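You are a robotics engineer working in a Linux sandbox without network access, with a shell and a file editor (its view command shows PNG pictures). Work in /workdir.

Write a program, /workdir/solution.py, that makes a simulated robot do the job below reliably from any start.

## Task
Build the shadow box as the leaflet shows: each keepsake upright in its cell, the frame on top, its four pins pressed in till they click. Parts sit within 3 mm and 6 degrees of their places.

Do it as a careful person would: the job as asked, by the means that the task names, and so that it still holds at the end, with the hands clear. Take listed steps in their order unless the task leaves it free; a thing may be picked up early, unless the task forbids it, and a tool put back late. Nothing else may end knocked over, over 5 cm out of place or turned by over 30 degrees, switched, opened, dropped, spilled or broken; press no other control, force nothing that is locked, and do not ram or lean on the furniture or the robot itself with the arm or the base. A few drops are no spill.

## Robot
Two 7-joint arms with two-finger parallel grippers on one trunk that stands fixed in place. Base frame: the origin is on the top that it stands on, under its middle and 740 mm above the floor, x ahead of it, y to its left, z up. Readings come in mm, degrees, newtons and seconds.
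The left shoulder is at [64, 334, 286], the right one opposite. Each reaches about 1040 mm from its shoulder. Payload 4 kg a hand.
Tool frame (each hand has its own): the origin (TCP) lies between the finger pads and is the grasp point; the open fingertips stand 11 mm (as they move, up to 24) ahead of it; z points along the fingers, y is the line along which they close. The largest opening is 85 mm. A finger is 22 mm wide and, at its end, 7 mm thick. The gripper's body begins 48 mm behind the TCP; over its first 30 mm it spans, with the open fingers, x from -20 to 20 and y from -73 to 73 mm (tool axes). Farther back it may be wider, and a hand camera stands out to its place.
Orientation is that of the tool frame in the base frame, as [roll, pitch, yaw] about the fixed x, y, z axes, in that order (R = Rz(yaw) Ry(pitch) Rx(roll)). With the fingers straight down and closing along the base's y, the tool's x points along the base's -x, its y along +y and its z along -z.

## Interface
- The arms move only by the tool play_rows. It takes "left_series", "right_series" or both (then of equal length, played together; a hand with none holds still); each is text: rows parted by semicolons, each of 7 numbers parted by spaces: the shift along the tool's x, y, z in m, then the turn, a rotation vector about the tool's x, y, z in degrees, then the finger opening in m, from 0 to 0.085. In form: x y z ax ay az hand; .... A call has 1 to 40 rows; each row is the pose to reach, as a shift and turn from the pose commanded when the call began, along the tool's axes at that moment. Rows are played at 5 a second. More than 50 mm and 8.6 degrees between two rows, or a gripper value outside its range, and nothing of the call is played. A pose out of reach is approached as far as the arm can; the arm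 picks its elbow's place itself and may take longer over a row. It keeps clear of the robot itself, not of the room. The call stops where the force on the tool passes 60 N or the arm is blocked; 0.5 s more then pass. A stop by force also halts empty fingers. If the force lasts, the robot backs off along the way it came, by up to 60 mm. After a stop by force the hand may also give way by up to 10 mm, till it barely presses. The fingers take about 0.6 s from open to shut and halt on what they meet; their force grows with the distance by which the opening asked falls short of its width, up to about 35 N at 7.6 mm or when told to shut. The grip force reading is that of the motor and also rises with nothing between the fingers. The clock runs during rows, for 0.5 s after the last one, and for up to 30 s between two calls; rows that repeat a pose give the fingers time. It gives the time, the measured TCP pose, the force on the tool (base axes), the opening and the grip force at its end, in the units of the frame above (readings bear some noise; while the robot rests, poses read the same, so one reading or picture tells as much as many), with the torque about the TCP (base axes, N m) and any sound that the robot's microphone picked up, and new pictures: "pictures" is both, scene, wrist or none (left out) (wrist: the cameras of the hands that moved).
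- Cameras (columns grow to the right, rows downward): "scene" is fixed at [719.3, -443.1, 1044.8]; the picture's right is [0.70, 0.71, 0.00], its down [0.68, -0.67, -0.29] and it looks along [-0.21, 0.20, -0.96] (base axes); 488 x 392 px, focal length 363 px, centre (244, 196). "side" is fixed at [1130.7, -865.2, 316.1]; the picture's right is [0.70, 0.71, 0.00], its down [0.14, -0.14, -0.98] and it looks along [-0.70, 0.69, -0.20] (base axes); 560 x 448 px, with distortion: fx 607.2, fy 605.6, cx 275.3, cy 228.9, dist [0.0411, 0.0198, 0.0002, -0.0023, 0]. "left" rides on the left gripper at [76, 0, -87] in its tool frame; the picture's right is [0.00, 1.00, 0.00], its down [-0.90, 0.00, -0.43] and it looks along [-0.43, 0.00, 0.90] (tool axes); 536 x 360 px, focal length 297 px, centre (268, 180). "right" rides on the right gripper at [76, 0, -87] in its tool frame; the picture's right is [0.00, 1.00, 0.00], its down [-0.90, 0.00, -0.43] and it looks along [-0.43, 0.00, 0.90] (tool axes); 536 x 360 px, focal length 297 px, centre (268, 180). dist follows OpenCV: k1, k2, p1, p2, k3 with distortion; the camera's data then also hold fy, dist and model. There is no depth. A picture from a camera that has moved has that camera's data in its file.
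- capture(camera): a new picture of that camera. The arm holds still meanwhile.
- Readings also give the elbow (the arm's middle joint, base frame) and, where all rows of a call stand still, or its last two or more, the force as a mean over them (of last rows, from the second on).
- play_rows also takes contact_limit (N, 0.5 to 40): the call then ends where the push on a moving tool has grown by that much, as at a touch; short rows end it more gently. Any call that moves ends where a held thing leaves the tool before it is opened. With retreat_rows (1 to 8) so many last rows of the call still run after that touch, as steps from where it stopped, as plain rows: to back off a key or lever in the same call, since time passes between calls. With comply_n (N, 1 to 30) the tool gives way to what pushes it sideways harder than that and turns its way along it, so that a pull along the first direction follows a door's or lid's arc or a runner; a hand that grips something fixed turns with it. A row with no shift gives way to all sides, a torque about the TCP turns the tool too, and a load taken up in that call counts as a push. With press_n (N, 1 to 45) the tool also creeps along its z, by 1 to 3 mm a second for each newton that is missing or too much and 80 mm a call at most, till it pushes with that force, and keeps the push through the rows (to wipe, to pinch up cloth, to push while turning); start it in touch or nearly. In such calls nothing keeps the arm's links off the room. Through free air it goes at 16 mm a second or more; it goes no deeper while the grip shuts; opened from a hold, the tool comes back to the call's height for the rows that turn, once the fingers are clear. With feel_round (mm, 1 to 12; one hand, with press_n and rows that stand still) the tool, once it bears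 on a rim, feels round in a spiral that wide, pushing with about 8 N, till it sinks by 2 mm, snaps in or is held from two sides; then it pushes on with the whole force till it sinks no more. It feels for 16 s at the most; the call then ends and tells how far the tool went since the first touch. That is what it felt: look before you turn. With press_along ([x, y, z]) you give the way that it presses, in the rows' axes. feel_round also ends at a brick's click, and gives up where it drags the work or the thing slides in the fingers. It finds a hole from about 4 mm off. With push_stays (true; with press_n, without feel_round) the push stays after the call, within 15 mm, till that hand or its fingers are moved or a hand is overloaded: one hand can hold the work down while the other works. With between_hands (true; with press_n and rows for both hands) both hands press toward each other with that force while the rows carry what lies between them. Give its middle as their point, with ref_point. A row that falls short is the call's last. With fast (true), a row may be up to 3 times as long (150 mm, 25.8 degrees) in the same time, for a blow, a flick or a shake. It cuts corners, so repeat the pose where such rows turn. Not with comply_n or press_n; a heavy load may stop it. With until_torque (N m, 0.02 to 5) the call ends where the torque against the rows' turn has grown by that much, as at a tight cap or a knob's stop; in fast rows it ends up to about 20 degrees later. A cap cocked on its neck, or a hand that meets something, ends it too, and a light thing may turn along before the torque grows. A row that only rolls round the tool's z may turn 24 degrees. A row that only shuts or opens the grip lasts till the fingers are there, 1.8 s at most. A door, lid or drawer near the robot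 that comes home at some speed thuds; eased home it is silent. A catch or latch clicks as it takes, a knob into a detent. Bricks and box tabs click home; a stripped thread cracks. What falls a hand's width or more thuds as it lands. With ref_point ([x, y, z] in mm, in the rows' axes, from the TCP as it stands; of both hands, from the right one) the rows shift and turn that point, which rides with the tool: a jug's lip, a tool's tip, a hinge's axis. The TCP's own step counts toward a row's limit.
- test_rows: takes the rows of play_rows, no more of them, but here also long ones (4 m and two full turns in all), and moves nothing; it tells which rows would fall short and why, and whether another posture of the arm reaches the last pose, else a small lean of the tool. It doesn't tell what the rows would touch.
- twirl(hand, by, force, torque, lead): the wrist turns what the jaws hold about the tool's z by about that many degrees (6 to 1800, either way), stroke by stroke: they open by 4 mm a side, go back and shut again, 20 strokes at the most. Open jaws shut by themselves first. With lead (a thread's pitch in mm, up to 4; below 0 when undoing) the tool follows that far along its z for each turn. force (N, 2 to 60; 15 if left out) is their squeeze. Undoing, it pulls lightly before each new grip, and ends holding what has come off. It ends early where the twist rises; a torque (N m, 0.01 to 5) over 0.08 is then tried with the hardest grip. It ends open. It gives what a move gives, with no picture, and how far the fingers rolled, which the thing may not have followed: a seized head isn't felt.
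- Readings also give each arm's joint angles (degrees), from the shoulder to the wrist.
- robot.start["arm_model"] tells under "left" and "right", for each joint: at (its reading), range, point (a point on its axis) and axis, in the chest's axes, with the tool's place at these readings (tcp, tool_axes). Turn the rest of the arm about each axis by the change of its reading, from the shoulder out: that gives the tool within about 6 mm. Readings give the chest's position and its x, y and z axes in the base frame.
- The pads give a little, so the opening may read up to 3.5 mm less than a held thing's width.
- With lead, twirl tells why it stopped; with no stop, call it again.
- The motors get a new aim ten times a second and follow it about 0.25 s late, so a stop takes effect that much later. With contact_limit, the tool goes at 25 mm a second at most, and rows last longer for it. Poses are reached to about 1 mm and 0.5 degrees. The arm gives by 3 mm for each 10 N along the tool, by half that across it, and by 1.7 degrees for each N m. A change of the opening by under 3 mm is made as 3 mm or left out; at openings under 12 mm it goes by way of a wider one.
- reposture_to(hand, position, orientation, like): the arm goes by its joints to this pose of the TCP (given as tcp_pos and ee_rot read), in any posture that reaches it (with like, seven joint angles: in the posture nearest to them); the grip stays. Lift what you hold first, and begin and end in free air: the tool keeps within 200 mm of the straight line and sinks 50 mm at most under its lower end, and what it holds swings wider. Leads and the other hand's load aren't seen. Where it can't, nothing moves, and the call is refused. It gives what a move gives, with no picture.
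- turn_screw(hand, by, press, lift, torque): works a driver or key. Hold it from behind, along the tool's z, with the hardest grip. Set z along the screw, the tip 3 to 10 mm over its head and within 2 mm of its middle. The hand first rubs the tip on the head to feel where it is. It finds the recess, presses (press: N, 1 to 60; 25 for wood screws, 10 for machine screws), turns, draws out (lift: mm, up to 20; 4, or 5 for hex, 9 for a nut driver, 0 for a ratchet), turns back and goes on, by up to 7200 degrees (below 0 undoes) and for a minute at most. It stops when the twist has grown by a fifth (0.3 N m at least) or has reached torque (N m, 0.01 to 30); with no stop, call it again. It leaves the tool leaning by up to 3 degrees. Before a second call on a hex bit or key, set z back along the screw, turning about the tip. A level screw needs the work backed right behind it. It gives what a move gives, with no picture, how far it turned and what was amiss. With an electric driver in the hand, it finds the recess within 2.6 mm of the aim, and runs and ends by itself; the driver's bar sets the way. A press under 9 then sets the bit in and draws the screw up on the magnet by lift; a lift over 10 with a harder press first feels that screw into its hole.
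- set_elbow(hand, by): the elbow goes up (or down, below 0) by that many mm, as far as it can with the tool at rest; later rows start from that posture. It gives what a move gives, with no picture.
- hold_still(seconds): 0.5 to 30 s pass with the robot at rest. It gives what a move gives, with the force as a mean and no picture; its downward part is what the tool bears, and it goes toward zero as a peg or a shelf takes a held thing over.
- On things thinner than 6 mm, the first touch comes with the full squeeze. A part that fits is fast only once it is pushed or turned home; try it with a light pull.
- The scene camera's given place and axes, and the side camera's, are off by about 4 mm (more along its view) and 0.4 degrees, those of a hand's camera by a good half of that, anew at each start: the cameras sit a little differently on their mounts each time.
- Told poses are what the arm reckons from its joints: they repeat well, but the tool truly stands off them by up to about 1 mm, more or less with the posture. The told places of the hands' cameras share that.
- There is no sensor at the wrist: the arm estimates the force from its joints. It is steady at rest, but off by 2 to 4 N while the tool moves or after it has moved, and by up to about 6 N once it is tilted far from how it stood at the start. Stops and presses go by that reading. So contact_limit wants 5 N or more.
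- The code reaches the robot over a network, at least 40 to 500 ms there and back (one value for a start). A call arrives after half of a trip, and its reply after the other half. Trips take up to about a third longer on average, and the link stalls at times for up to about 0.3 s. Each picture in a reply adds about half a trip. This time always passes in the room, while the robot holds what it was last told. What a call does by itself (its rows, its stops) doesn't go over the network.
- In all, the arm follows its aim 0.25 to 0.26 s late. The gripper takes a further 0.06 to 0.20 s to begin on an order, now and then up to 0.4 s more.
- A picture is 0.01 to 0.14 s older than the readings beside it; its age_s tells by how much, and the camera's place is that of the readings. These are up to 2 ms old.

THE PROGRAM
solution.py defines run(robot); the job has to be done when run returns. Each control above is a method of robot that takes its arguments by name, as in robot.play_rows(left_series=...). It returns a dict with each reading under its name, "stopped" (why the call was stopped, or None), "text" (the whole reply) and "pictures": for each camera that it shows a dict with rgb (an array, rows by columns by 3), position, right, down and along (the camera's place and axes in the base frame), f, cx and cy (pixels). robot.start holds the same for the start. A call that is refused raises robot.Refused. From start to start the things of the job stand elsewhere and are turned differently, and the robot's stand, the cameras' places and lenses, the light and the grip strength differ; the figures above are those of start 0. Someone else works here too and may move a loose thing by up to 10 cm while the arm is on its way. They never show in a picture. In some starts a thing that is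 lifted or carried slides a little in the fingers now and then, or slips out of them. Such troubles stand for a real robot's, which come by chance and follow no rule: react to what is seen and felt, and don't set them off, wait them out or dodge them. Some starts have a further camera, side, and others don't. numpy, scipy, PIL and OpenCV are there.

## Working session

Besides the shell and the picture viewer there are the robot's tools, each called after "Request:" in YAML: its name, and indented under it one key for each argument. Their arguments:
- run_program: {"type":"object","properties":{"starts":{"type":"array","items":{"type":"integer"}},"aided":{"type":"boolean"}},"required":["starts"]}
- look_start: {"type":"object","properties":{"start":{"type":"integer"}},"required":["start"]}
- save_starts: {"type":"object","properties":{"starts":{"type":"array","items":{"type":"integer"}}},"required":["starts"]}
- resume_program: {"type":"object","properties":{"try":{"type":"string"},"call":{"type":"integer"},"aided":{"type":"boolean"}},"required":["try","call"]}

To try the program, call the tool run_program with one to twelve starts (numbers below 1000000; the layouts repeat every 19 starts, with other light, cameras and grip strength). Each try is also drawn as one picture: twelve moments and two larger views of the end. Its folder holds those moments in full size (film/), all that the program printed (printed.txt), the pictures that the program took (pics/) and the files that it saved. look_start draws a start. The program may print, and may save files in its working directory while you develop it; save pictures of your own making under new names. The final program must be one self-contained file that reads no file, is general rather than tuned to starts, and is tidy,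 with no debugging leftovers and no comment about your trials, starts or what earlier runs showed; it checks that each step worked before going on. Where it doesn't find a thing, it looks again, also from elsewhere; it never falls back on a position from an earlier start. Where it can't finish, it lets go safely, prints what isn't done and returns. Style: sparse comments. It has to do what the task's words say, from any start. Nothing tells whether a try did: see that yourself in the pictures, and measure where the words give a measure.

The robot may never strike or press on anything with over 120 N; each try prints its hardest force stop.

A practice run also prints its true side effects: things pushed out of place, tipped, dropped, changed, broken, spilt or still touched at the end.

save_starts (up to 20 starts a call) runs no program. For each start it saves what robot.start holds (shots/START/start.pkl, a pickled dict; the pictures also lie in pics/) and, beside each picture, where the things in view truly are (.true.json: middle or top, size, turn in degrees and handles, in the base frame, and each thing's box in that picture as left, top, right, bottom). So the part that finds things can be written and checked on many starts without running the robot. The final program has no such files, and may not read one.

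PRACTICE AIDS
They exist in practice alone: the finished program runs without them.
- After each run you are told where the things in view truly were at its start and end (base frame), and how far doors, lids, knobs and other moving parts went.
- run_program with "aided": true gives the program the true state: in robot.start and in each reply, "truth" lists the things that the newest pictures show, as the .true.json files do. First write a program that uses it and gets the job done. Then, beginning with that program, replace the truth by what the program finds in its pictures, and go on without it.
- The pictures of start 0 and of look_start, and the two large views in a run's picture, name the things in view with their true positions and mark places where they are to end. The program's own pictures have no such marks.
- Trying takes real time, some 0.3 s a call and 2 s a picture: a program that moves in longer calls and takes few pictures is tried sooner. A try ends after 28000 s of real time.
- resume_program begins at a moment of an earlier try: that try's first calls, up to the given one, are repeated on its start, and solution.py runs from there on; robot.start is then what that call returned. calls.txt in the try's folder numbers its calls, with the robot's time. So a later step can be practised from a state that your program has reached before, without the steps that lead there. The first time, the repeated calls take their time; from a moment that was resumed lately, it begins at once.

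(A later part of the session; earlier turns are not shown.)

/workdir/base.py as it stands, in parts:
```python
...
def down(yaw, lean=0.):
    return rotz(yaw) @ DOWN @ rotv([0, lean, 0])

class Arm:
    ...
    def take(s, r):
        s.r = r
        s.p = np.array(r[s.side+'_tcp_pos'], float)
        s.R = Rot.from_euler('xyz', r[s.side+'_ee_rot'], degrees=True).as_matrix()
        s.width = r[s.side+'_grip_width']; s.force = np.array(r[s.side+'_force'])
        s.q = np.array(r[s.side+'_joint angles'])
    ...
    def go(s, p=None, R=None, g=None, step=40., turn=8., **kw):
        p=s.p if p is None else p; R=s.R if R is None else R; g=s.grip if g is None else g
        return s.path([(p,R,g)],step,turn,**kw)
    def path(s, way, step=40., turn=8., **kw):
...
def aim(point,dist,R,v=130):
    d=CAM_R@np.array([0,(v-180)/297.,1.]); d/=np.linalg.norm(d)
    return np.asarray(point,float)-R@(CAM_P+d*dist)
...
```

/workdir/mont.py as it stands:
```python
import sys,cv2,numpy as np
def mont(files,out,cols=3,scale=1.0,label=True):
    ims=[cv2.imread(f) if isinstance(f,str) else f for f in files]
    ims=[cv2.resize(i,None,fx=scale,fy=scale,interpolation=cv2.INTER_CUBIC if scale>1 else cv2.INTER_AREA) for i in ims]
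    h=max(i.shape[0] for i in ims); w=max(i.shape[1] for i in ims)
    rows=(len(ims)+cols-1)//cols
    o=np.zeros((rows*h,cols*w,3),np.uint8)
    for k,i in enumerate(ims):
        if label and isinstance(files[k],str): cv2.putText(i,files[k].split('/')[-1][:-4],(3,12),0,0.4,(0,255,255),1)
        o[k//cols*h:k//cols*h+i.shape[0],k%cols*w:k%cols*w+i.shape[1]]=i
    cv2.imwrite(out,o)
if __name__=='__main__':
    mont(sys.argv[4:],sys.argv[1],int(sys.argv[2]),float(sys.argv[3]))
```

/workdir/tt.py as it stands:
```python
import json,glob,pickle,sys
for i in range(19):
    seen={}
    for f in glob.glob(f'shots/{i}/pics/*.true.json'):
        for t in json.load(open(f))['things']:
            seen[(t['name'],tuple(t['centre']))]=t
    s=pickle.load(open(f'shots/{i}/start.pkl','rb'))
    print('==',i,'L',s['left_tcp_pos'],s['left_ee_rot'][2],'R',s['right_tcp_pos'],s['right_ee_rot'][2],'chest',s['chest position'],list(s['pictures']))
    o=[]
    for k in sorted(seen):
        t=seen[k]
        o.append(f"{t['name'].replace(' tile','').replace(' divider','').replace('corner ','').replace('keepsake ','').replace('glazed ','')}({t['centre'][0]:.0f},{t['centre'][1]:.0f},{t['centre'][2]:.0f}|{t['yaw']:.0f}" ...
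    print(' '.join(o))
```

```bash
cd /workdir; cat > lg.py <<'E'
import pickle,sys,cv2
from mont import mont
log=pickle.load(open(sys.argv[1]+'/log.pkl','rb'))
idx=eval(sys.argv[2]); ims=[]
for i in idx:
    n,r=log[i]
    for c,p in r['pictures'].items():
        im=p['rgb'][...,::-1].copy(); cv2.putText(im,f'{i} {n}',(3,12),0,0.4,(0,255,255),1); ims.append(im)
mont(ims,'v/a.png',int(sys.argv[3]),float(sys.argv[4]))
E
python3 lg.py runs/004_start0 "[0,2,3,4,5,7]" 2 1.7; python3 -c "
import pickle
log=pickle.load(open('runs/004_start0/log.pkl','rb'))
print(log[12][1]['text']); print(log[6][1]['text'][:300])"
```

```text
time: 39.7
left_tcp_pos: [238.7, -109.9, 315.4]
left_ee_rot: [178.5, -1.7, 168.1]
left_force: [0.9, 0.0, 0.0]
left_moment: [-0.09, 0.22, 0.13]
left_grip_width: 85.3
left_grip_force: 0.2
left_joint angles: [57.1, 25.8, -16.8, 72.8, 6.5, 84.5, 118.7]
left_elbow: [163.0, 181.0, 665.0]
left hand out of reach, approached as far as the arm can: row 2 (row 2: the arm would meet the other arm; short by 11.0 mm and 3.0 degrees)
right_tcp_pos: [351.8, -498.5, 301.9]
right_ee_rot: [-179.7, -0.3, -179.7]
right_force: [1.8, 1.9, 0.1]
right_moment: [-0.21, 0.38, 0.0]
right_grip_width: 85.3
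right_grip_force: 0.1
right_joint angles: [32.0, 43.9, 113.6, 103.8, -39.4, 95.2, -95.1]
right_elbow: [318.0, -185.2, 585.3]
left joints allow a turn about the tool's z of: [0.0, -320.0]
chest position: [0.1, 0.0, 286.0]
chest axes: [[1.0, 0.0, 0.0], [0.0, 1.0, 0.0], [0.0, 0.0, 1.0]]
time: 19.2
left_tcp_pos: [300.4, 329.8, 380.5]
left_ee_rot: [-180.0, 0.0, 180.0]
left_force: [-0.6, -0.3, -0.6]
left_moment: [0.03, -0.18, 0.01]
left_grip_width: 85.3
left_grip_force: 0.1
left_joint angles: [20.1, -11.1, 15.7, 102.3, 3.0, 88.3, 175.3]
left_elbow: [-12.1, 363.0, 698.9]
right_tcp_pos:
```

View /workdir/v/a.png

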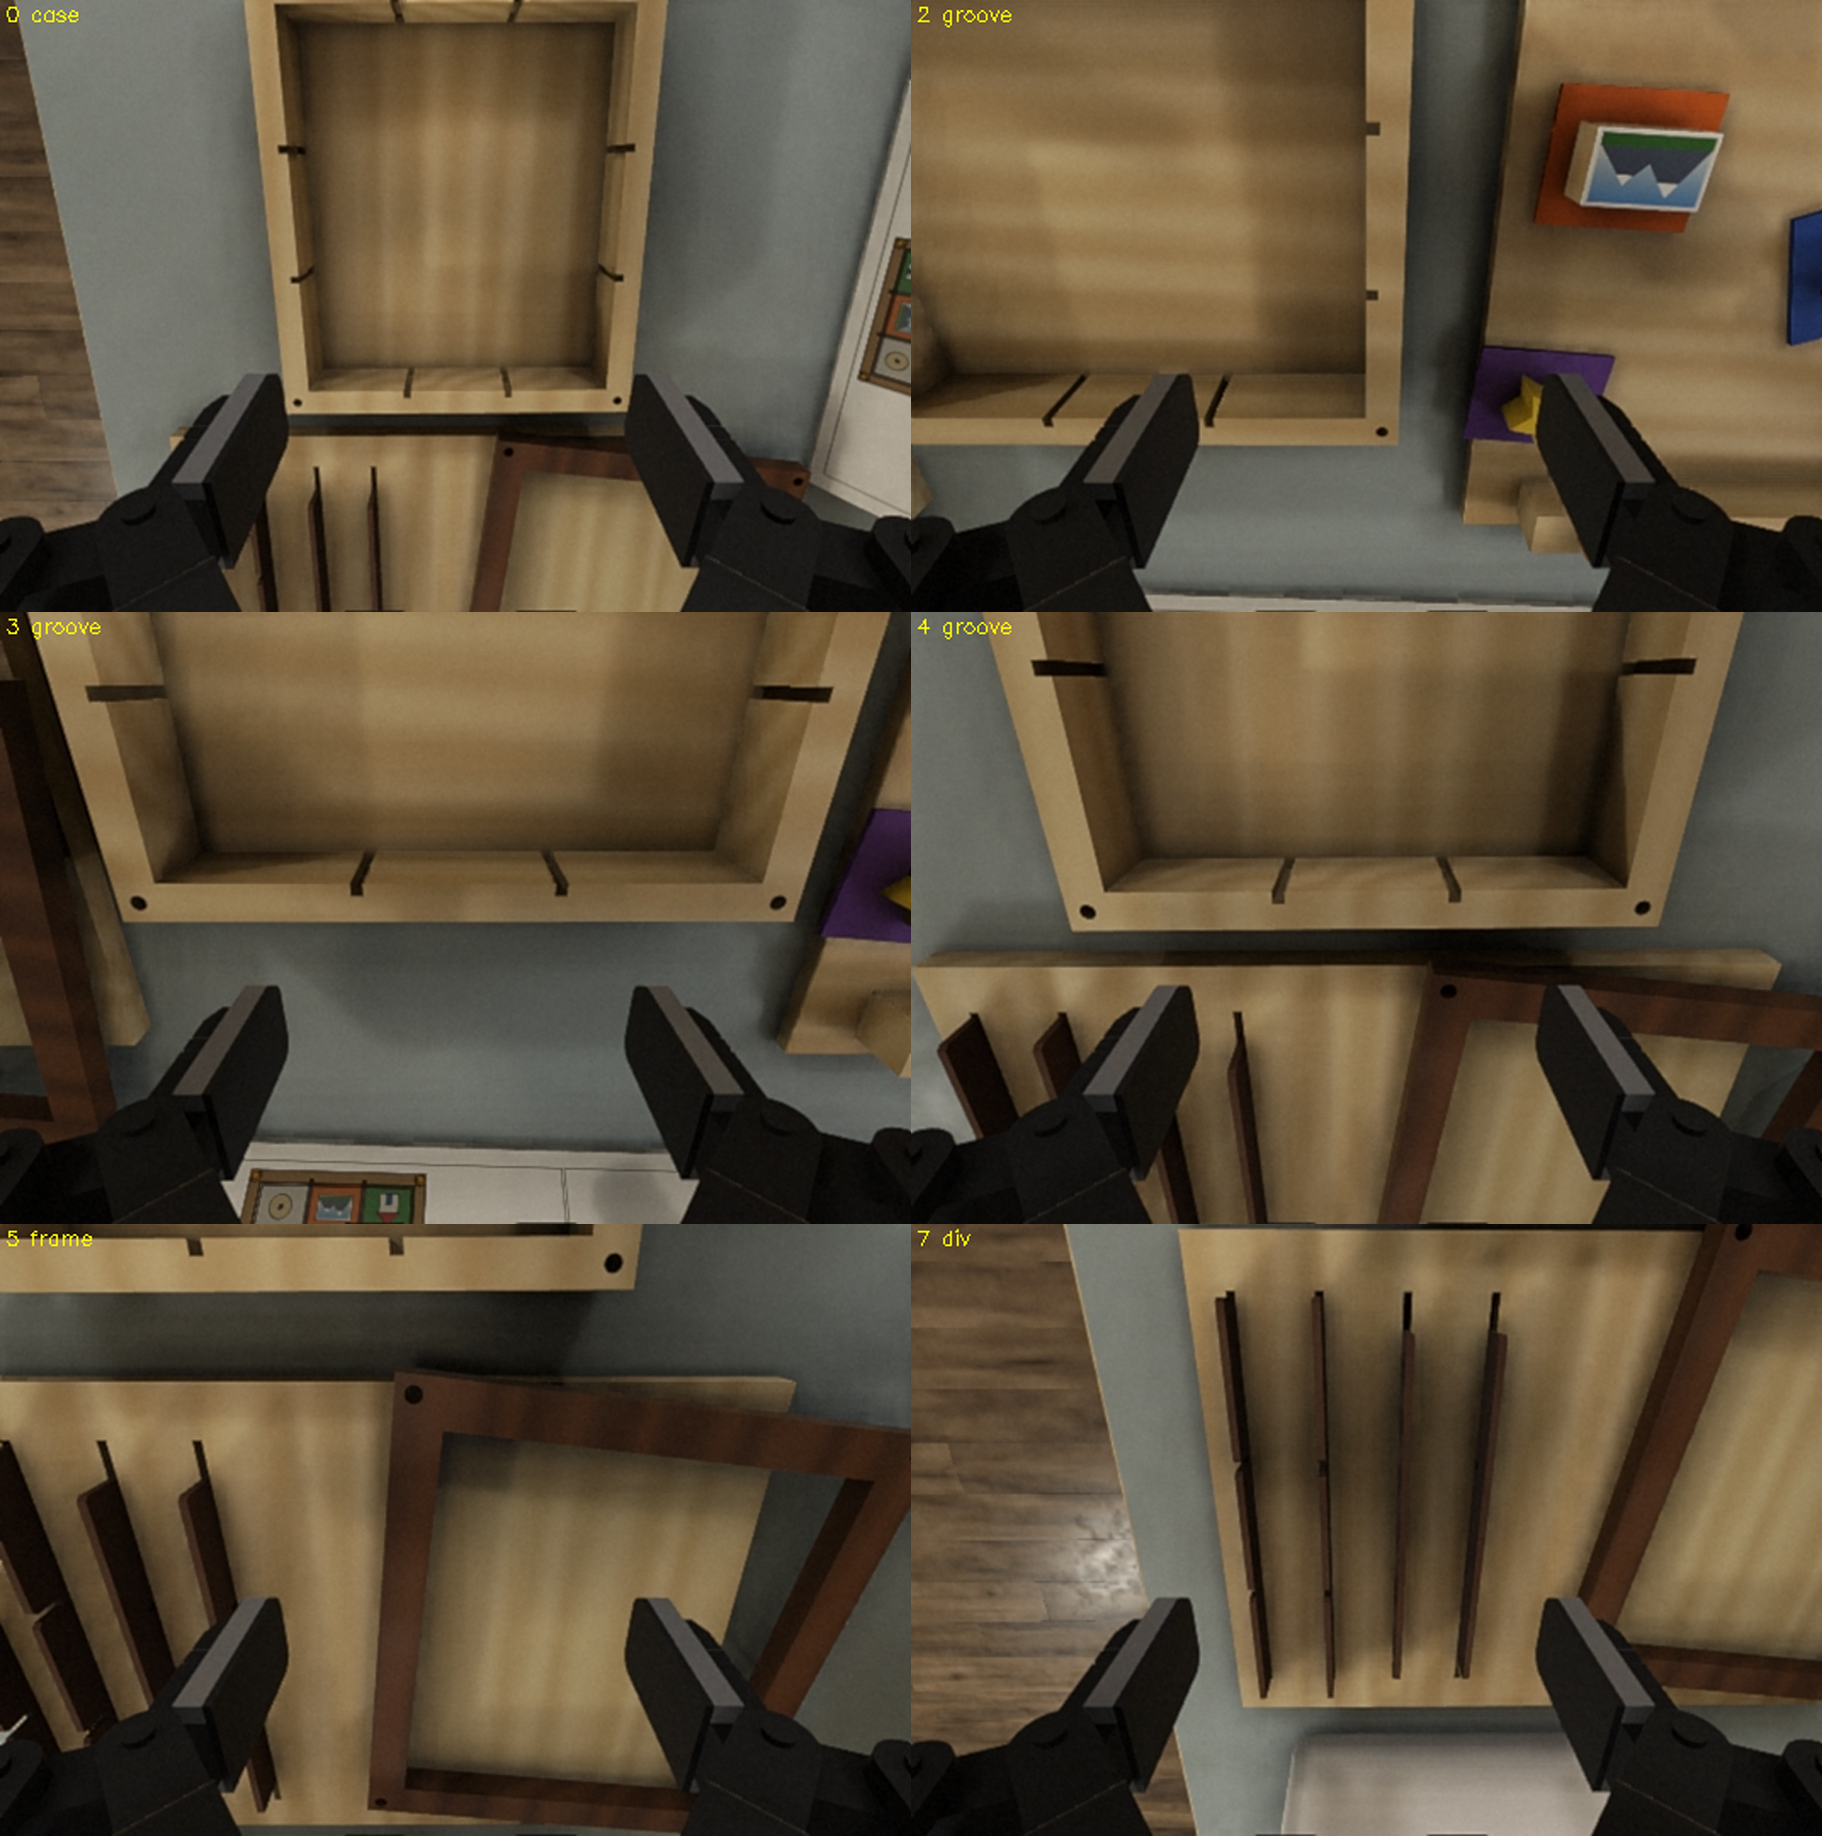

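```bash
cd /workdir; python3 lg.py runs/004_start0 "[9,10,11,8,18,19]" 2 1.5
```

```text
(no output)
```

View /workdir/v/a.png

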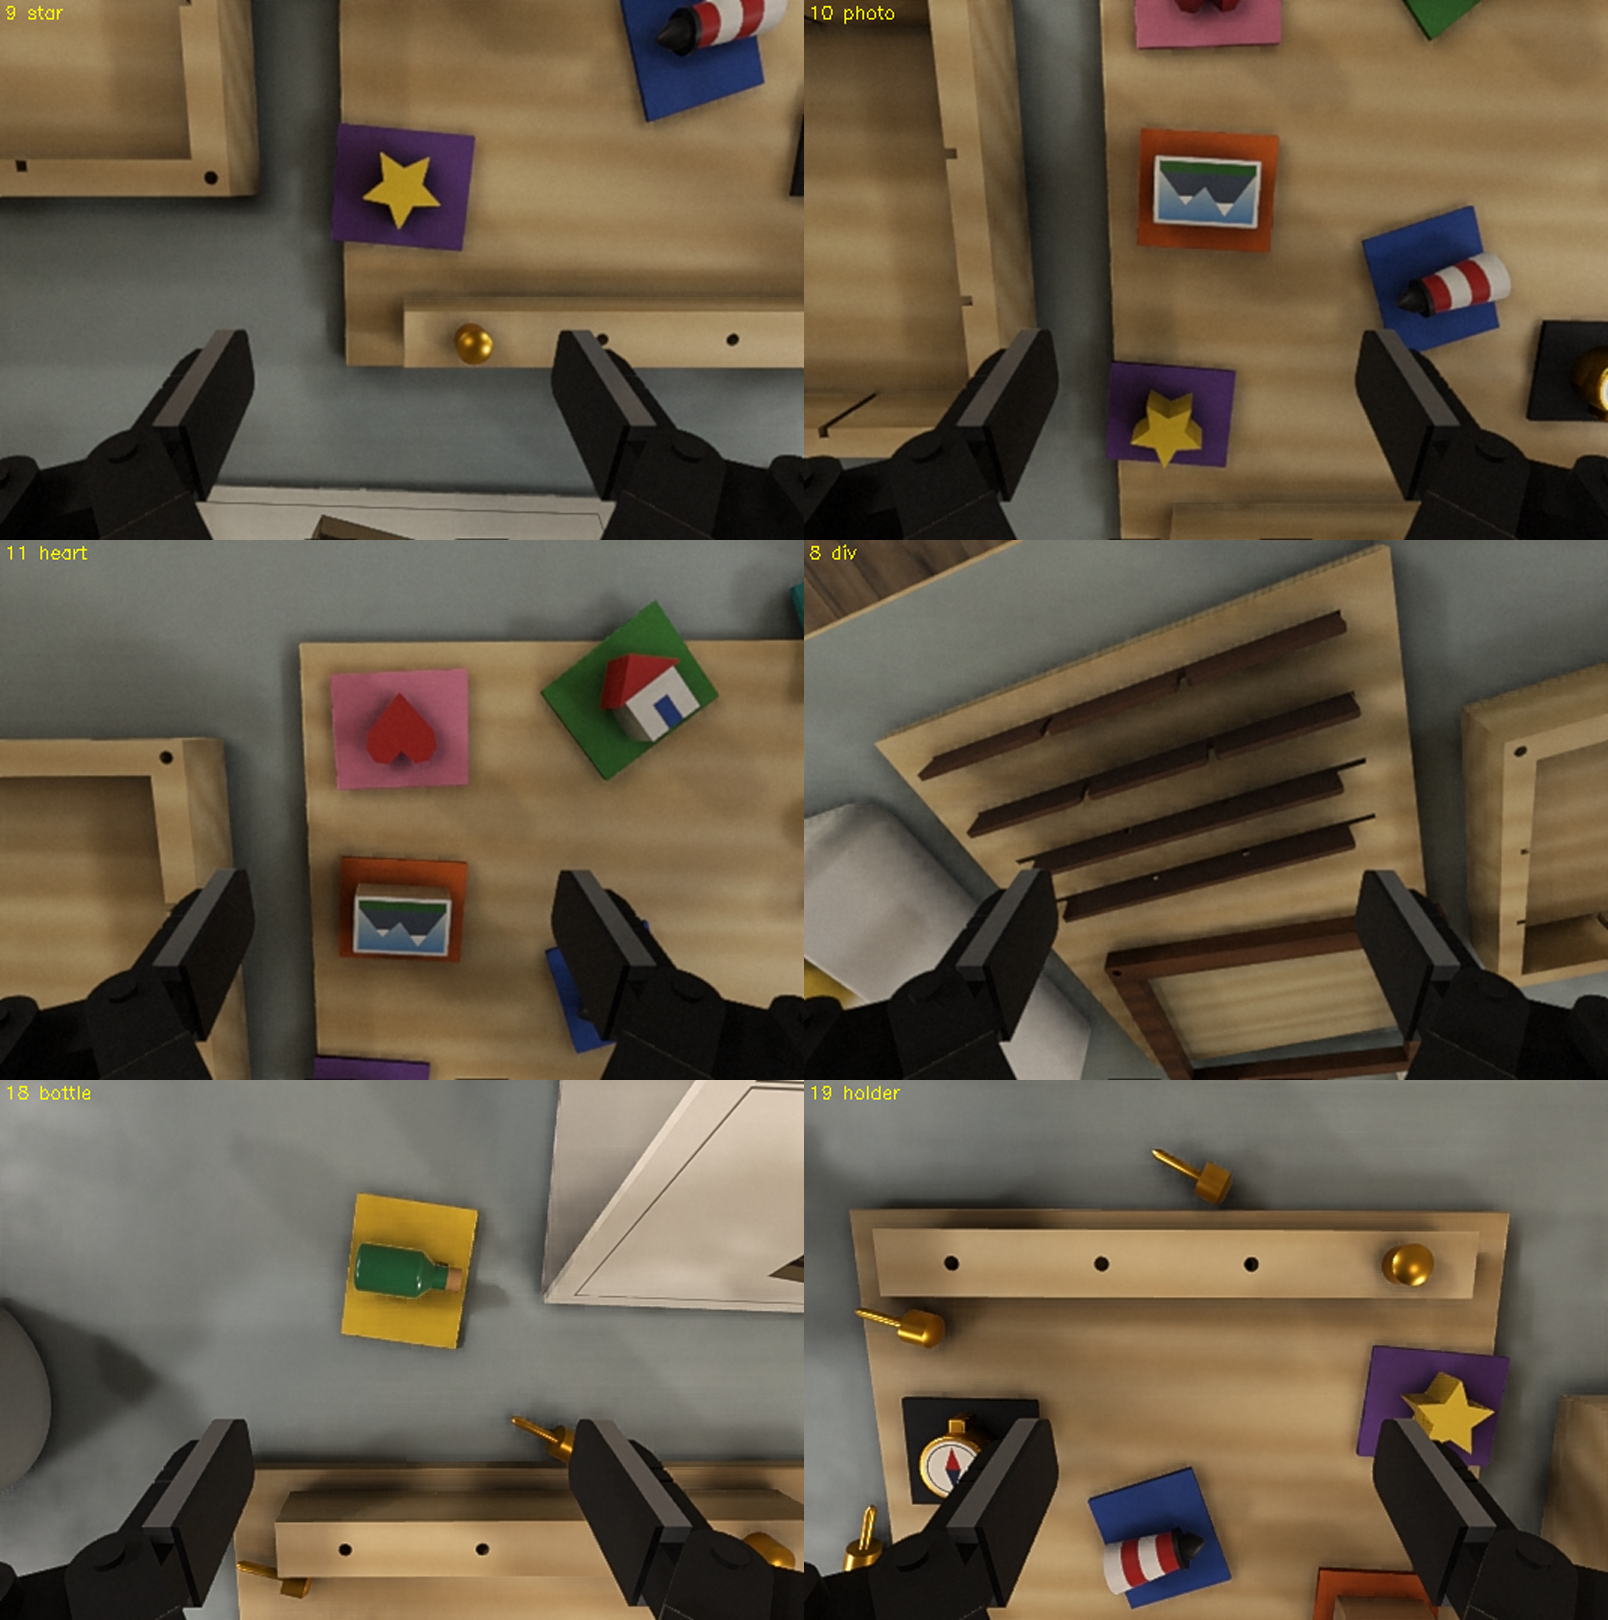

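```bash
cd /workdir
cat > kin.py <<'E'
import numpy as np, pickle
from scipy.spatial.transform import Rotation as Rot
from base import *
class Kin:
    def __init__(s,start,side):
        m=start['arm_model'][side]; C=np.array(start['chest axes']).T; c=np.array(start['chest position'])
        s.at=np.array(m['at']); s.lo,s.hi=np.array(m['range']).T
        s.pt=np.array(m['point'])@C.T+c; s.ax=np.array(m['axis'])@C.T; s.ax/=np.linalg.norm(s.ax,axis=1)[:,None]
        s.tcp=C@np.array(m['tcp'])+c; s.R=C@np.array(m['tool_axes']).T
    def fk(s,q):
        Rs=Rot.from_rotvec(s.ax*np.radians(q-s.at)[:,None]).as_matrix()
        R=np.eye(3); t=np.zeros(3); P=[];A=[]
        for i in range(7):
            P.append(R@s.pt[i]+t); A.append(R@s.ax[i])
            t=R@(s.pt[i]-Rs[i]@s.pt[i])+t; R=R@Rs[i]
        return R@s.tcp+t,R@s.R,np.array(P),np.array(A)
if __name__=='__main__':
    np.set_printoptions(precision=2,suppress=True)
    st=pickle.load(open('shots/0/start.pkl','rb'))
    log=pickle.load(open('runs/004_start0/log.pkl','rb'))
    for side in ('left','right'):
        k=Kin(st,side)
        p,R,P,A=k.fk(np.zeros(7)); print(p,R,P,A,sep='\n')
        for n,r in log[::4]:
            print(k.fk(np.array(r[side+'_joint angles']))[0]-r[side+'_tcp_pos'])
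    for i in range(19):
        s=pickle.load(open(f'shots/{i}/start.pkl','rb')); print(i,s['left_joint angles'],s['right_joint angles'],s['pictures']['right']['f'],Kin(s,'right').fk(np.zeros(7))[0])
E
python3 kin.py
```

```text
[  60.03  328.59 1330.66]
[[-1. -0. -0.]
 [ 0. -1. -0.]
 [-0. -0.  1.]]
[[  60.17  329.99  157.7 ]
 [  60.18  335.36  286.  ]
 [  60.11  341.77  496.43]
 [  60.14  335.41  706.77]
 [  60.09  328.97  915.12]
 [  60.09  328.77 1021.16]
 [  60.09  328.59 1188.56]]
[[ 0.  0. -1.]
 [ 0.  1.  0.]
 [-0.  0.  1.]
 [ 0.  1.  0.]
 [-0. -0.  1.]
 [ 0.  1.  0.]
 [-0. -0.  1.]]
[ 0.34 -0.01  0.91]
[ 0.34 -0.11  0.81]
[ 0.34 -0.11  0.81]
[ 0.66 -0.44  0.4 ]
[0.24 0.46 0.12]
[  59.8  -328.69 1330.61]
[[-1. -0. -0.]
 [ 0. -1. -0.]
 [-0. -0.  1.]]
[[  60.03 -330.01  157.7 ]
 [  60.06 -335.39  286.  ]
 [  60.02 -341.78  496.37]
 [  59.96 -335.41  706.77]
 [  59.94 -329.04  915.29]
 [  59.93 -328.88 1021.11]
 [  59.86 -328.69 1188.51]]
[[ 0.  0.  1.]
 [ 0.  1.  0.]
 [ 0.  0. -1.]
 [ 0.  1.  0.]
 [ 0.  0. -1.]
 [ 0.  1.  0.]
 [ 0.  0. -1.]]
[-0.02 -0.21 -0.03]
[ 0.37 -0.97  0.64]
[-0.15  0.2   0.59]
[ 0.24 -0.55  0.43]
[ 0.24 -0.65  0.43]
0 [43.3, 25.0, -7.0, 84.1, 3.2, 71.1, 129.3] [41.7, 25.4, 84.3, 97.7, -25.6, 80.6, -133.5] 297.2 [  59.8  -328.69 1330.61]
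1 [44.5, 24.2, -3.6, 86.9, 1.6, 69.0, 131.6] [113.1, -40.2, 76.2, 101.8, 38.8, 89.6, 138.8] 297.2 [  59.96 -328.62 1330.47]
2 [27.9, 41.3, -15.3, 52.4, 10.0, 87.4, 140.0] [-0.7, 3.4, 24.1, 99.6, -1.4, 77.2, -154.9] 297.2 [  59.92 -328.62 1330.46]
3 [55.4, 27.3, 7.5, 80.2, -3.6, 72.7, 132.4] [108.1, -43.7, 69.4, 103.9, 40.4, 93.6, 137.5] 297.2 [  60.11 -328.62 1330.5 ]
4 [33.1, 43.4, -9.0, 44.6, 6.2, 92.3, 140.6] [-0.3, 25.9, 41.2, 78.2, -16.9, 82.1, -139.1] 297.2 [  60.19 -328.83 1330.45]
5 [50.0, 24.6, 0.0, 67.2, 0.0, 88.2, 130.0] [41.1, 28.6, 81.9, 99.0, -29.0, 78.3, -133.9] 297.2 [  60.07 -328.48 1330.45]
6 [25.6, 39.7, -17.9, 49.7, 11.4, 91.9, 140.8] [11.3, 32.6, 51.3, 76.2, -25.0, 82.6, -141.5] 297.2 [  59.96 -328.74 1330.54]
7 [23.3, 38.4, -18.5, 55.5, 11.4, 87.6, 141.5] [29.5, 28.3, 63.6, 85.8, -25.4, 81.6, -144.9] 297.2 [  60.   -328.63 1330.61]
8 [33.5, 43.8, -9.0, 39.3, 6.3, 97.2, 140.8] [-15.4, 25.7, 29.1, 80.1, -12.5, 77.4, -135.3] 297.2 [  60.01 -328.62 1330.41]
9 [34.4, 44.8, -7.0, 31.5, 5.0, 103.9, 141.8] [-13.6, 20.1, 31.5, 76.6, -10.3, 86.1, -135.7] 297.2 [  59.89 -328.64 1330.48]
10 [34.7, 41.9, -2.2, 46.1, 1.5, 91.9, 143.7] [41.0, 30.4, 80.4, 100.2, -30.9, 76.3, -134.1] 297.2 [  59.63 -328.77 1330.6 ]
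11 [31.8, 41.4, -8.1, 45.0, 5.4, 93.9, 142.5] [20.4, 16.8, 54.7, 101.8, -14.7, 68.9, -141.6] 297.2 [  60.08 -328.77 1330.6 ]
12 [40.1, 47.1, 3.8, 33.6, -2.8, 99.4, 142.1] [22.8, 13.8, 54.7, 88.8, -11.3, 83.1, -147.5] 297.2 [  60.04 -328.8  1330.33]
13 [24.8, 40.5, -22.1, 42.8, 14.4, 98.5, 140.2] [10.1, 9.6, 42.8, 96.1, -6.9, 76.8, -146.0] 297.2 [  59.94 -328.97 1330.32]
14 [39.3, 18.9, -5.5, 89.3, 1.9, 71.9, 134.9] [-4.8, 20.5, 39.1, 77.3, -12.8, 86.5, -137.3] 297.2 [  59.94 -328.6  1330.47]
15 [34.3, 23.0, -16.8, 86.5, 6.8, 71.3, 128.0] [23.5, 20.2, 61.1, 87.7, -17.8, 82.6, -141.6] 297.2 [  59.91 -328.67 1330.4 ]
16 [43.8, 23.5, -3.8, 87.5, 1.6, 69.1, 132.0] [-2.1, 22.2, 35.8, 89.4, -13.3, 72.8, -140.2] 297.2 [  60.08 -328.74 1330.36]
17 [33.9, 40.8, -1.3, 42.5, 0.9, 96.7, 145.1] [-18.2, 25.6, 23.9, 80.8, -10.4, 75.8, -137.5] 297.2 [  59.79 -328.81 1330.61]
18 [38.4, 44.0, 3.4, 43.2, -2.4, 92.9, 143.9] [12.2, 14.7, 38.3, 101.0, -9.8, 67.6, -151.2] 297.2 [  59.97 -328.8  1330.36]
```

```bash
cd /workdir; python3 - <<'E'
s=open('kin.py').read()
s=s[:s.index("if __name__")]+'''    def ik(s,p,R,swivel=0.,q=None):
        if q is None:
            w=p-309.5*R[:,2]-s.pt[0]
            q=np.array([np.degrees(np.arctan2(w[1],w[0]))*s.ax[0,2],30,swivel,90,0,60,0.])
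            p1,R1,_,A=s.fk(q)
            x=R[:,0]-A[6]*(A[6]@R[:,0]); q[6]=np.degrees(np.arctan2(np.cross(R1[:,0],x)@A[6],R1[:,0]@x))
        q=q.copy(); free=[0,1,3,4,5,6]
        for _ in range(40):
            p1,R1,P,A=s.fk(q)
            e=np.r_[(p-p1)/300,Rot.from_matrix(R@R1.T).as_rotvec()]
            if np.abs(e).max()<1e-3:
                q=(q+180)%360-180
                return q
            J=np.c_[np.cross(A,p1-P)/300,A].T[:,free]
            d=np.linalg.solve(J.T@J+1e-4*np.eye(6),J.T@e)
            q[free]+=np.degrees(d)*min(1,0.5/np.abs(d).max())
        return None
'''
open('kin.py','w').write(s)
E
cat > solution.py <<'E'
import sys; sys.path.insert(0,'/workdir')
from base import *
from kin import Kin
np.set_printoptions(precision=2,suppress=True,linewidth=200)
def run(robot):
    L,R=Arm(robot,'left'),Arm(robot,'right')
    L.k,R.k=Kin(robot.start,'left'),Kin(robot.start,'right')
    def rep(A,p,Rr,sw=0):
        q=A.k.ik(np.array(p,float),Rr,sw)
        try:
            r=robot.reposture_to(hand=A.side,position=list(map(float,p)),orientation=Rot.from_matrix(Rr).as_euler('xyz',degrees=True).tolist(),like=q.tolist())
            A.take(r); print('rep',r['time'],q,A.q,A.p)
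            return r
        except robot.Refused as e: print('refused',e)
    L.go(L.p+[0,0,380-L.p[2]])
    r=rep(L,[330,300,380],down(180)); print(r['text'])
    rep(R,[500,-250,300],down(180))
    def st(A,n,p,Rr): print(n,A.r['time'],'err',A.p-p,Rot.from_matrix(A.R@Rr.T).as_rotvec(degrees=True),A.q,A.force)
    for p,Rr in (([750,-300,100],down(180,20)),([500,-200,100],down(180,20)),([500,-200,100],down(270,20)),([330,-200,100],down(90)),([200,0,100],down(90)),([500,-200,100],down(180,20))):
        p=np.array(p,float)
        R.go(p,Rr); st(R,'go',p,Rr)
    for d in (0.3,0.3,0.3,-0.3,-0.3,-0.3,1,-1,2,-2):
        p0=R.p.copy(); r=robot.play_rows(right_series=f'0 {d/1000} 0 0 0 0 0.085'); R.take(r); print('step',d,R.p-p0)
    for k in range(4):
        R.go(p,Rr); st(R,'again',p,Rr)
    r=robot.hold_still(seconds=1); R.take(r); st(R,'still',p,Rr)
    for d in (0.2,0.2,0.2,-0.2,-0.2,-0.2):
        R0=R.R.copy(); r=robot.play_rows(right_series=f'0 0 0 0 0 {d} 0.085'); R.take(r); print('turn',d,Rot.from_matrix(R0.T@R.R).as_rotvec(degrees=True))
    R.go([500,-250,300],down(180))
    rep(R,[230,-680,350],down(110))
    L.go([250,100,380]); L.go([200,-150,300],down(180))
    print(L.q,L.p)
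    log=[]
    def look(A,name,pt,dist,yaw,lean,v=130):
        Rr=down(yaw,lean); p=aim(pt,dist,Rr,v)
        r=A.go(p,Rr,pictures='wrist'); print(name,r['stopped'],np.round(p),A.p,A.q,[l for l in r['text'].split('\n') if 'reach' in l])
        log.append((name,r))
    for n,pt in (('compass',[231,-104,17]),('light',[298,-205,17]),('house',[298,-282,18]),('boat',[161,-321,18]),('spool',[153,-220,18]),('pin',[172,-79,15]),('bottle',[298,-128,10])):
        look(L,n,pt,150,90,20)
        look(L,n,pt,150,180,-15,170)
    look(L,'case',[560,-80,20],200,-90+360,-15,170)
    pickle.dump(log,open('log.pkl','wb'))
E
```

```text
(no output)
```

Request:
run_program:
  starts: [1]

```text
start 1: the program ran to its end; ended at 115 s after 49 calls; force stops 0; side effects: none; picture: runs/005_start1/film.png
truly, at the start (base frame, mm): keepsake case middle [560.0, -181.0, 18.0], turned 91.0 degrees; lighthouse tile middle [298.0, -205.0, 19.0], turned -3.0 degrees; star tile middle [399.0, -105.0, 17.0], turned -150.0 degrees; boat tile middle [161.0, -321.0, 15.0], turned -164.0 degrees; compass tile middle [231.0, -104.0, 17.0], turned -93.0 degrees; heart tile middle [383.0, -282.0, 18.0], turned 2.0 degrees; bottle tile middle [298.0, -128.0, 18.0], turned -2.0 degrees; house tile middle [298.0, -282.0, 18.0], turned 1.0 degrees; photo tile middle [409.0, -200.0, 17.0], turned 167.0 degrees; spool tile middle [153.0, -220.0, 16.0], turned -91.0 degrees; long divider middle [778.0, -347.0, 17.0], turned -3.0 degrees; short divider middle [781.0, -281.0, 17.0], turned -3.0 degrees; long divider middle [779.0, -314.0, 17.0], turned -3.0 degrees; short divider middle [782.0, -248.0, 17.0], turned -3.0 degrees; glazed frame middle [782.0, -101.0, 20.0],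 turned -100.0 degrees; corner pin middle [172.0, -79.0, 15.0], turned -133.0 degrees
truly, at the end (base frame, mm): keepsake case middle [560.0, -181.0, 18.0], turned 91.0 degrees; lighthouse tile middle [298.0, -205.0, 19.0], turned -3.0 degrees; star tile middle [399.0, -105.0, 17.0], turned -150.0 degrees; boat tile middle [161.0, -321.0, 15.0], turned -164.0 degrees; compass tile middle [214.0, -129.0, 17.0], turned -92.0 degrees; heart tile middle [383.0, -282.0, 18.0], turned 2.0 degrees; bottle tile middle [298.0, -128.0, 18.0], turned -2.0 degrees; house tile middle [298.0, -282.0, 18.0], turned 1.0 degrees; photo tile middle [409.0, -200.0, 17.0], turned 167.0 degrees; spool tile middle [153.0, -220.0, 16.0], turned -90.0 degrees; long divider middle [778.0, -347.0, 17.0], turned -3.0 degrees; short divider middle [781.0, -281.0, 17.0], turned -3.0 degrees; long divider middle [779.0, -314.0, 17.0], turned -3.0 degrees; short divider middle [782.0, -248.0, 17.0], turned -3.0 degrees; glazed frame middle [782.0, -101.0, 20.0], turned -100.0 degrees; corner pin middle [174.0, -82.0, 15.0], turned -44.0 degrees
.5] [ 0.09 -0.1   0.03] [ 24.9  27.4   5.  121.4  20.8  13.2 -40.3] [-1.1 -0.1 -1.8]
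again 48.5 err [0.8 0.2 0.5] [-0.28  0.2  -0.  ] [ 24.6  27.5   4.6 120.6  20.6  14.4 -40. ] [-1.5  0.3 -3.7]
again 49.4 err [-0.3 -0.4  0.1] [-0.  -0.1  0. ] [ 24.6  27.4   4.8 121.3  20.7  13.4 -40.1] [-0.6  0.4 -2.5]
again 50.3 err [ 0.  -0.1  0.4] [ 0.09 -0.1   0.03] [ 24.6  27.4   4.8 121.3  20.7  13.4 -40.1] [-0.6  0.4 -2.4]
still 52.0 err [ 0.  -0.1  0.3] [ 0.09 -0.1   0.03] [ 24.6  27.4   4.8 121.3  20.7  13.4 -40.1] [-0.6  0.4 -2.3]
turn 0.2 [0. 0. 0.]
turn 0.2 [ 0.13 -0.2   0.47]
turn 0.2 [ 0.03 -0.   -0.09]
turn -0.2 [0. 0. 0.]
turn -0.2 [0. 0. 0.]
turn -0.2 [0. 0. 0.]
rep 63.2 [-64.3   10.57   0.    86.76  -0.    82.68  -5.7 ] [-60.6  10.5   4.9  86.7  -1.2  82.8  -4.6] [ 229.8 -680.1  350.4]
[ 55.5  30.4 -32.3  71.7  16.   82.3 -86.2] [ 198.6 -150.3  300.4]
compass None [231. -52.  59.] [230.9 -51.4  58.1] [ 37.9  34.9 -27.1 128.3  62.5   5.2 -30.2] []
compass None [ 229. -104.   70.] [ 228.2 -104.1   70.4] [ 41.4  46.9 -31.2  93.3  11.2  51.4 -72.7] []
light None [ 298. -153.   59.] [ 298.3 -152.4   58.3] [ 29.8  49.2 -43.8 104.7  52.6  26.4 -13.2] []
light None [ 296. -205.   70.] [ 295.3 -205.4   69.9] [ 46.6  59.5 -30.   62.9  13.   68.8 -70.2] []
house None [ 298. -230.   60.] [ 298.  -230.    60.5] [ 37.1  54.6 -44.5  90.9  49.6  33.8 -10.3] []
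house None [ 296. -282.   71.] [ 295.6 -282.2   71.8] [ 54.6  69.5 -30.6  37.9  14.7  82.1 -70.7] []
boat None [ 161. -269.   60.] [ 160.6 -268.6   58.9] [ 56.1  51.3 -37.6  93.3  51.9  30.7 -29.7] []
boat None [ 159. -321.   71.] [ 160.6 -273.2   60. ] [ 57.7  52.1 -37.1  89.3  47.2  35.2 -34.1] ["left hand out of reach, approached as far as the arm can: row 2 (row 2: the arm would meet the robot's body; short by 4.0 mm and 7.0 degrees)"]
spool None [ 153. -168.   60.] [ 153.3 -169.    59.2] [ 55.9  40.9 -29.9 113.3  56.7  17.1 -38.9] []
spool None [ 151. -220.   71.] [ 150.5 -219.8   71.4] [ 57.7  54.  -29.6  75.5  10.7  58.4 -83.1] []
pin None [172. -27.  57.] [173.5 -26.8  56.9] [ 66.9  28.9   2.2 137.7  63.5 -10.6 -39.5] []
pin None [170. -79.  68.] [169.1 -78.9  68.1] [ 44.9  42.6 -30.6 103.9   8.7  43.5 -76.2] []
bottle None [298. -76.  52.] [298.1 -75.9  52.1] [ 24.1  43.6 -39.5 117.6  56.7  16.2 -14.4] []
bottle None [ 296. -128.   63.] [ 295.7 -128.5   62.6] [ 39.8  53.  -29.4  80.   11.8  59.7 -67.2] []
case None [560. -51. 112.] [560.6 -50.  111.7] [  25.7   48.4   -9.5   72.1   -7.8   52.1 -117.2] []
```

```bash
cd /workdir; cat runs/005_start1/printed.txt | head -60
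```

```text
rep 9.3 [ 6.02 -5.78  0.   98.57  0.   87.21 -6.03] [ 6.6 -5.9  0.6 98.6  0.  87.1 -6. ] [330.3 300.2 380. ]
time: 9.3
left_tcp_pos: [330.3, 300.2, 380.0]
left_ee_rot: [179.9, -0.1, 0.0]
left_force: [-0.6, -0.8, 2.0]
left_moment: [0.35, -0.19, 0.0]
left_grip_width: 85.3
left_grip_force: 0.0
left_joint angles: [6.6, -5.9, 0.6, 98.6, 0.0, 87.1, -6.0]
left_elbow: [18.0, 340.0, 704.0]
right_tcp_pos: [407.6, -360.4, 304.5]
right_ee_rot: [-180.0, 0.1, 179.9]
right_force: [-0.3, 0.0, -0.2]
right_moment: [0.09, -0.11, 0.09]
right_grip_width: 85.3
right_grip_force: 0.1
right_joint angles: [113.1, -40.2, 76.2, 101.8, 38.8, 89.6, 138.7]
right_elbow: [174.1, -571.0, 610.8]
chest position: [0.1, -0.1, 285.9]
chest axes: [[1.0, 0.0, 0.0], [0.0, 1.0, 0.0], [0.0, 0.0, 1.0]]
rep 17.7 [ 10.14  19.62   0.    83.81  -0.    76.58 -10.14] [11.2 19.6  1.5 83.8 -0.5 76.6 -9.6] [ 500.5 -250.1  299.8]
go 20.2 err [-0.3  0.  -0.6] [-0.09  0.1   0.07] [ 3.9 49.5  2.1 73.  -1.  37.8 -2. ] [-0.8 -0.6 -0.3]
go 22.5 err [-0.8 -0.1  0.9] [-0.09 -0.    0.07] [ 31.8  27.5  14.3 121.5   1.4  12.8 -21.4] [-1.3  0.2 -1.5]
go 25.6 err [ 0.6 -0.2 -0.3] [ 0.2  -0.28 -0.4 ] [-29.3  46.7 -51.7 104.6  23.7  40.   61.4] [-0.8 -0.8 -1.1]
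go 31.0 err [-0.4  0.3  0.6] [0.  0.2 0. ] [ 45.2  20.5  25.  130.7 -16.6  31.8 -97.4] [ 0.5  0.1 -1.5]
go 33.6 err [-0.6 -1.4  0.2] [-0.   0.2  0.2] [  84.3   25.8   23.5  120.9  -17.3   36.5 -138.7] [ 0.7 -0.4  0. ]
go 36.8 err [ 1.1 -0.2  0.7] [ 0.  -0.2  0.3] [ 24.4  27.4   4.6 121.1  20.9  13.4 -39.9] [-1.9  0.7 -1.6]
step 0.3 [-1.   0.8 -0.4]
step 0.3 [0.1 0.  0.2]
step 0.3 [ 0.6 -0.8  0.1]
step -0.3 [-0.1  0.  -0.1]
step -0.3 [-0.8  0.8  0. ]
step -0.3 [0.1 0.  0.1]
step 1 [ 0.8 -0.7  0.1]
step -1 [-1.   0.8 -0.4]
step 2 [ 0.  -1.8  0. ]
step -2 [0.3 1.7 0.5]
again 47.6 err [-0.9  0.1 -0.5] [ 0.09 -0.1   0.03] [ 24.9  27.4   5.  121.4  20.8  13.2 -40.3] [-1.1 -0.1 -1.8]
again 48.5 err [0.8 0.2 0.5] [-0.28  0.2  -0.  ] [ 24.6  27.5   4.6 120.6  20.6  14.4 -40. ] [-1.5  0.3 -3.7]
again 49.4 err [-0.3 -0.4  0.1] [-0.  -0.1  0. ] [ 24.6  27.4   4.8 121.3  20.7  13.4 -40.1] [-0.6  0.4 -2.5]
again 50.3 err [ 0.  -0.1  0.4] [ 0.09 -0.1   0.03] [ 24.6  27.4   4.8 121.3  20.7  13.4 -40.1] [-0.6  0.4 -2.4]
still 52.0 err [ 0.  -0.1  0.3] [ 0.09 -0.1   0.03] [ 24.6  27.4   4.8 121.3  20.7  13.4 -40.1] [-0.6  0.4 -2.3]
turn 0.2 [0. 0. 0.]
turn 0.2 [ 0.13 -0.2   0.47]
turn 0.2 [ 0.03 -0.   -0.09]
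turn -0.2 [0. 0. 0.]
turn -0.2 [0. 0. 0.]
turn -0.2 [0. 0. 0.]
rep 63.2 [-64.3   10.57   0.    86.76  -0.    82.68  -5.7 ] [-60.6  10.5   4.9  86.7  -1.2  82.8  -4.6] [ 229.8 -680.1  350.4]
[ 55.5  30.4 -32.3  71.7  16.   82.3 -86.2] [ 198.6 -150.3  300.4]
compass None [231. -52.  59.] [230.9 -51.4  58.1] [ 37.9  34.9 -27.1 128.3  62.5   5.2 -30.2] []
compass None [ 229. -104.   70.] [ 228.2 -104.1   70.4] [ 41.4  46.9 -31.2  93.3  11.2  51.4 -72.7] []
light None [ 298. -153.   59.] [ 298.3 -152.4   58.3] [ 29.8  49.2 -43.8 104.7  52.6  26.4 -13.2] []
light None [ 296. -205.   70.] [ 295.3 -205.4   69.9] [ 46.6  59.5 -30.   62.9  13.   68.8 -70.2] []
house None [ 298. -230.   60.] [ 298.  -230.    60.5] [ 37.1  54.6 -44.5  90.9  49.6  33.8 -10.3] []
house None [ 296. -282.   71.] [ 295.6 -282.2   71.8] [ 54.6  69.5 -30.6  37.9  14.7  82.1 -70.7] []
boat None [ 161. -269.   60.] [ 160.6 -268.6   58.9] [ 56.1  51.3 -37.6  93.3  51.9  30.7 -29.7] []
boat None [ 159. -321.   71.] [ 160.6 -273.2   60. ] [ 57.7  52.1 -37.1  89.3  47.2  35.2 -34.1] ["left hand out of reach, approached as far as the arm can: row 2 (row 2: the arm would meet the robot's body; short by 4.0 mm and 7.0 degrees)"]
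spool None [ 153. -168.   60.] [ 153.3 -169.    59.2] [ 55.9  40.9 -29.9 113.3  56.7  17.1 -38.9] []
spool None [ 151. -220.   71.] [ 150.5 -219.8   71.4] [ 57.7  54.  -29.6  75.5  10.7  58.4 -83.1] []
```

```bash
cd /workdir; python3 - <<'E'
import pickle,cv2,numpy as np
from mont import mont
log=pickle.load(open('runs/005_start1/log.pkl','rb'))
ims=[]
for i,(n,r) in enumerate(log[:14]):
    im=r['pictures']['left']['rgb'][...,::-1]
    v=130 if i%2==0 else 170
    c=cv2.resize(im[v-90:v+90,268-90:268+90],None,fx=1.8,fy=1.8,interpolation=cv2.INTER_CUBIC)
    cv2.putText(c,f'{i} {n}',(3,12),0,0.4,(0,255,255),1); ims.append(c)
ims.append(cv2.resize(log[14][1]['pictures']['left']['rgb'][...,::-1],(324,218)))
mont(ims,'v/a.png',5)
E
```

```text
(no output)
```

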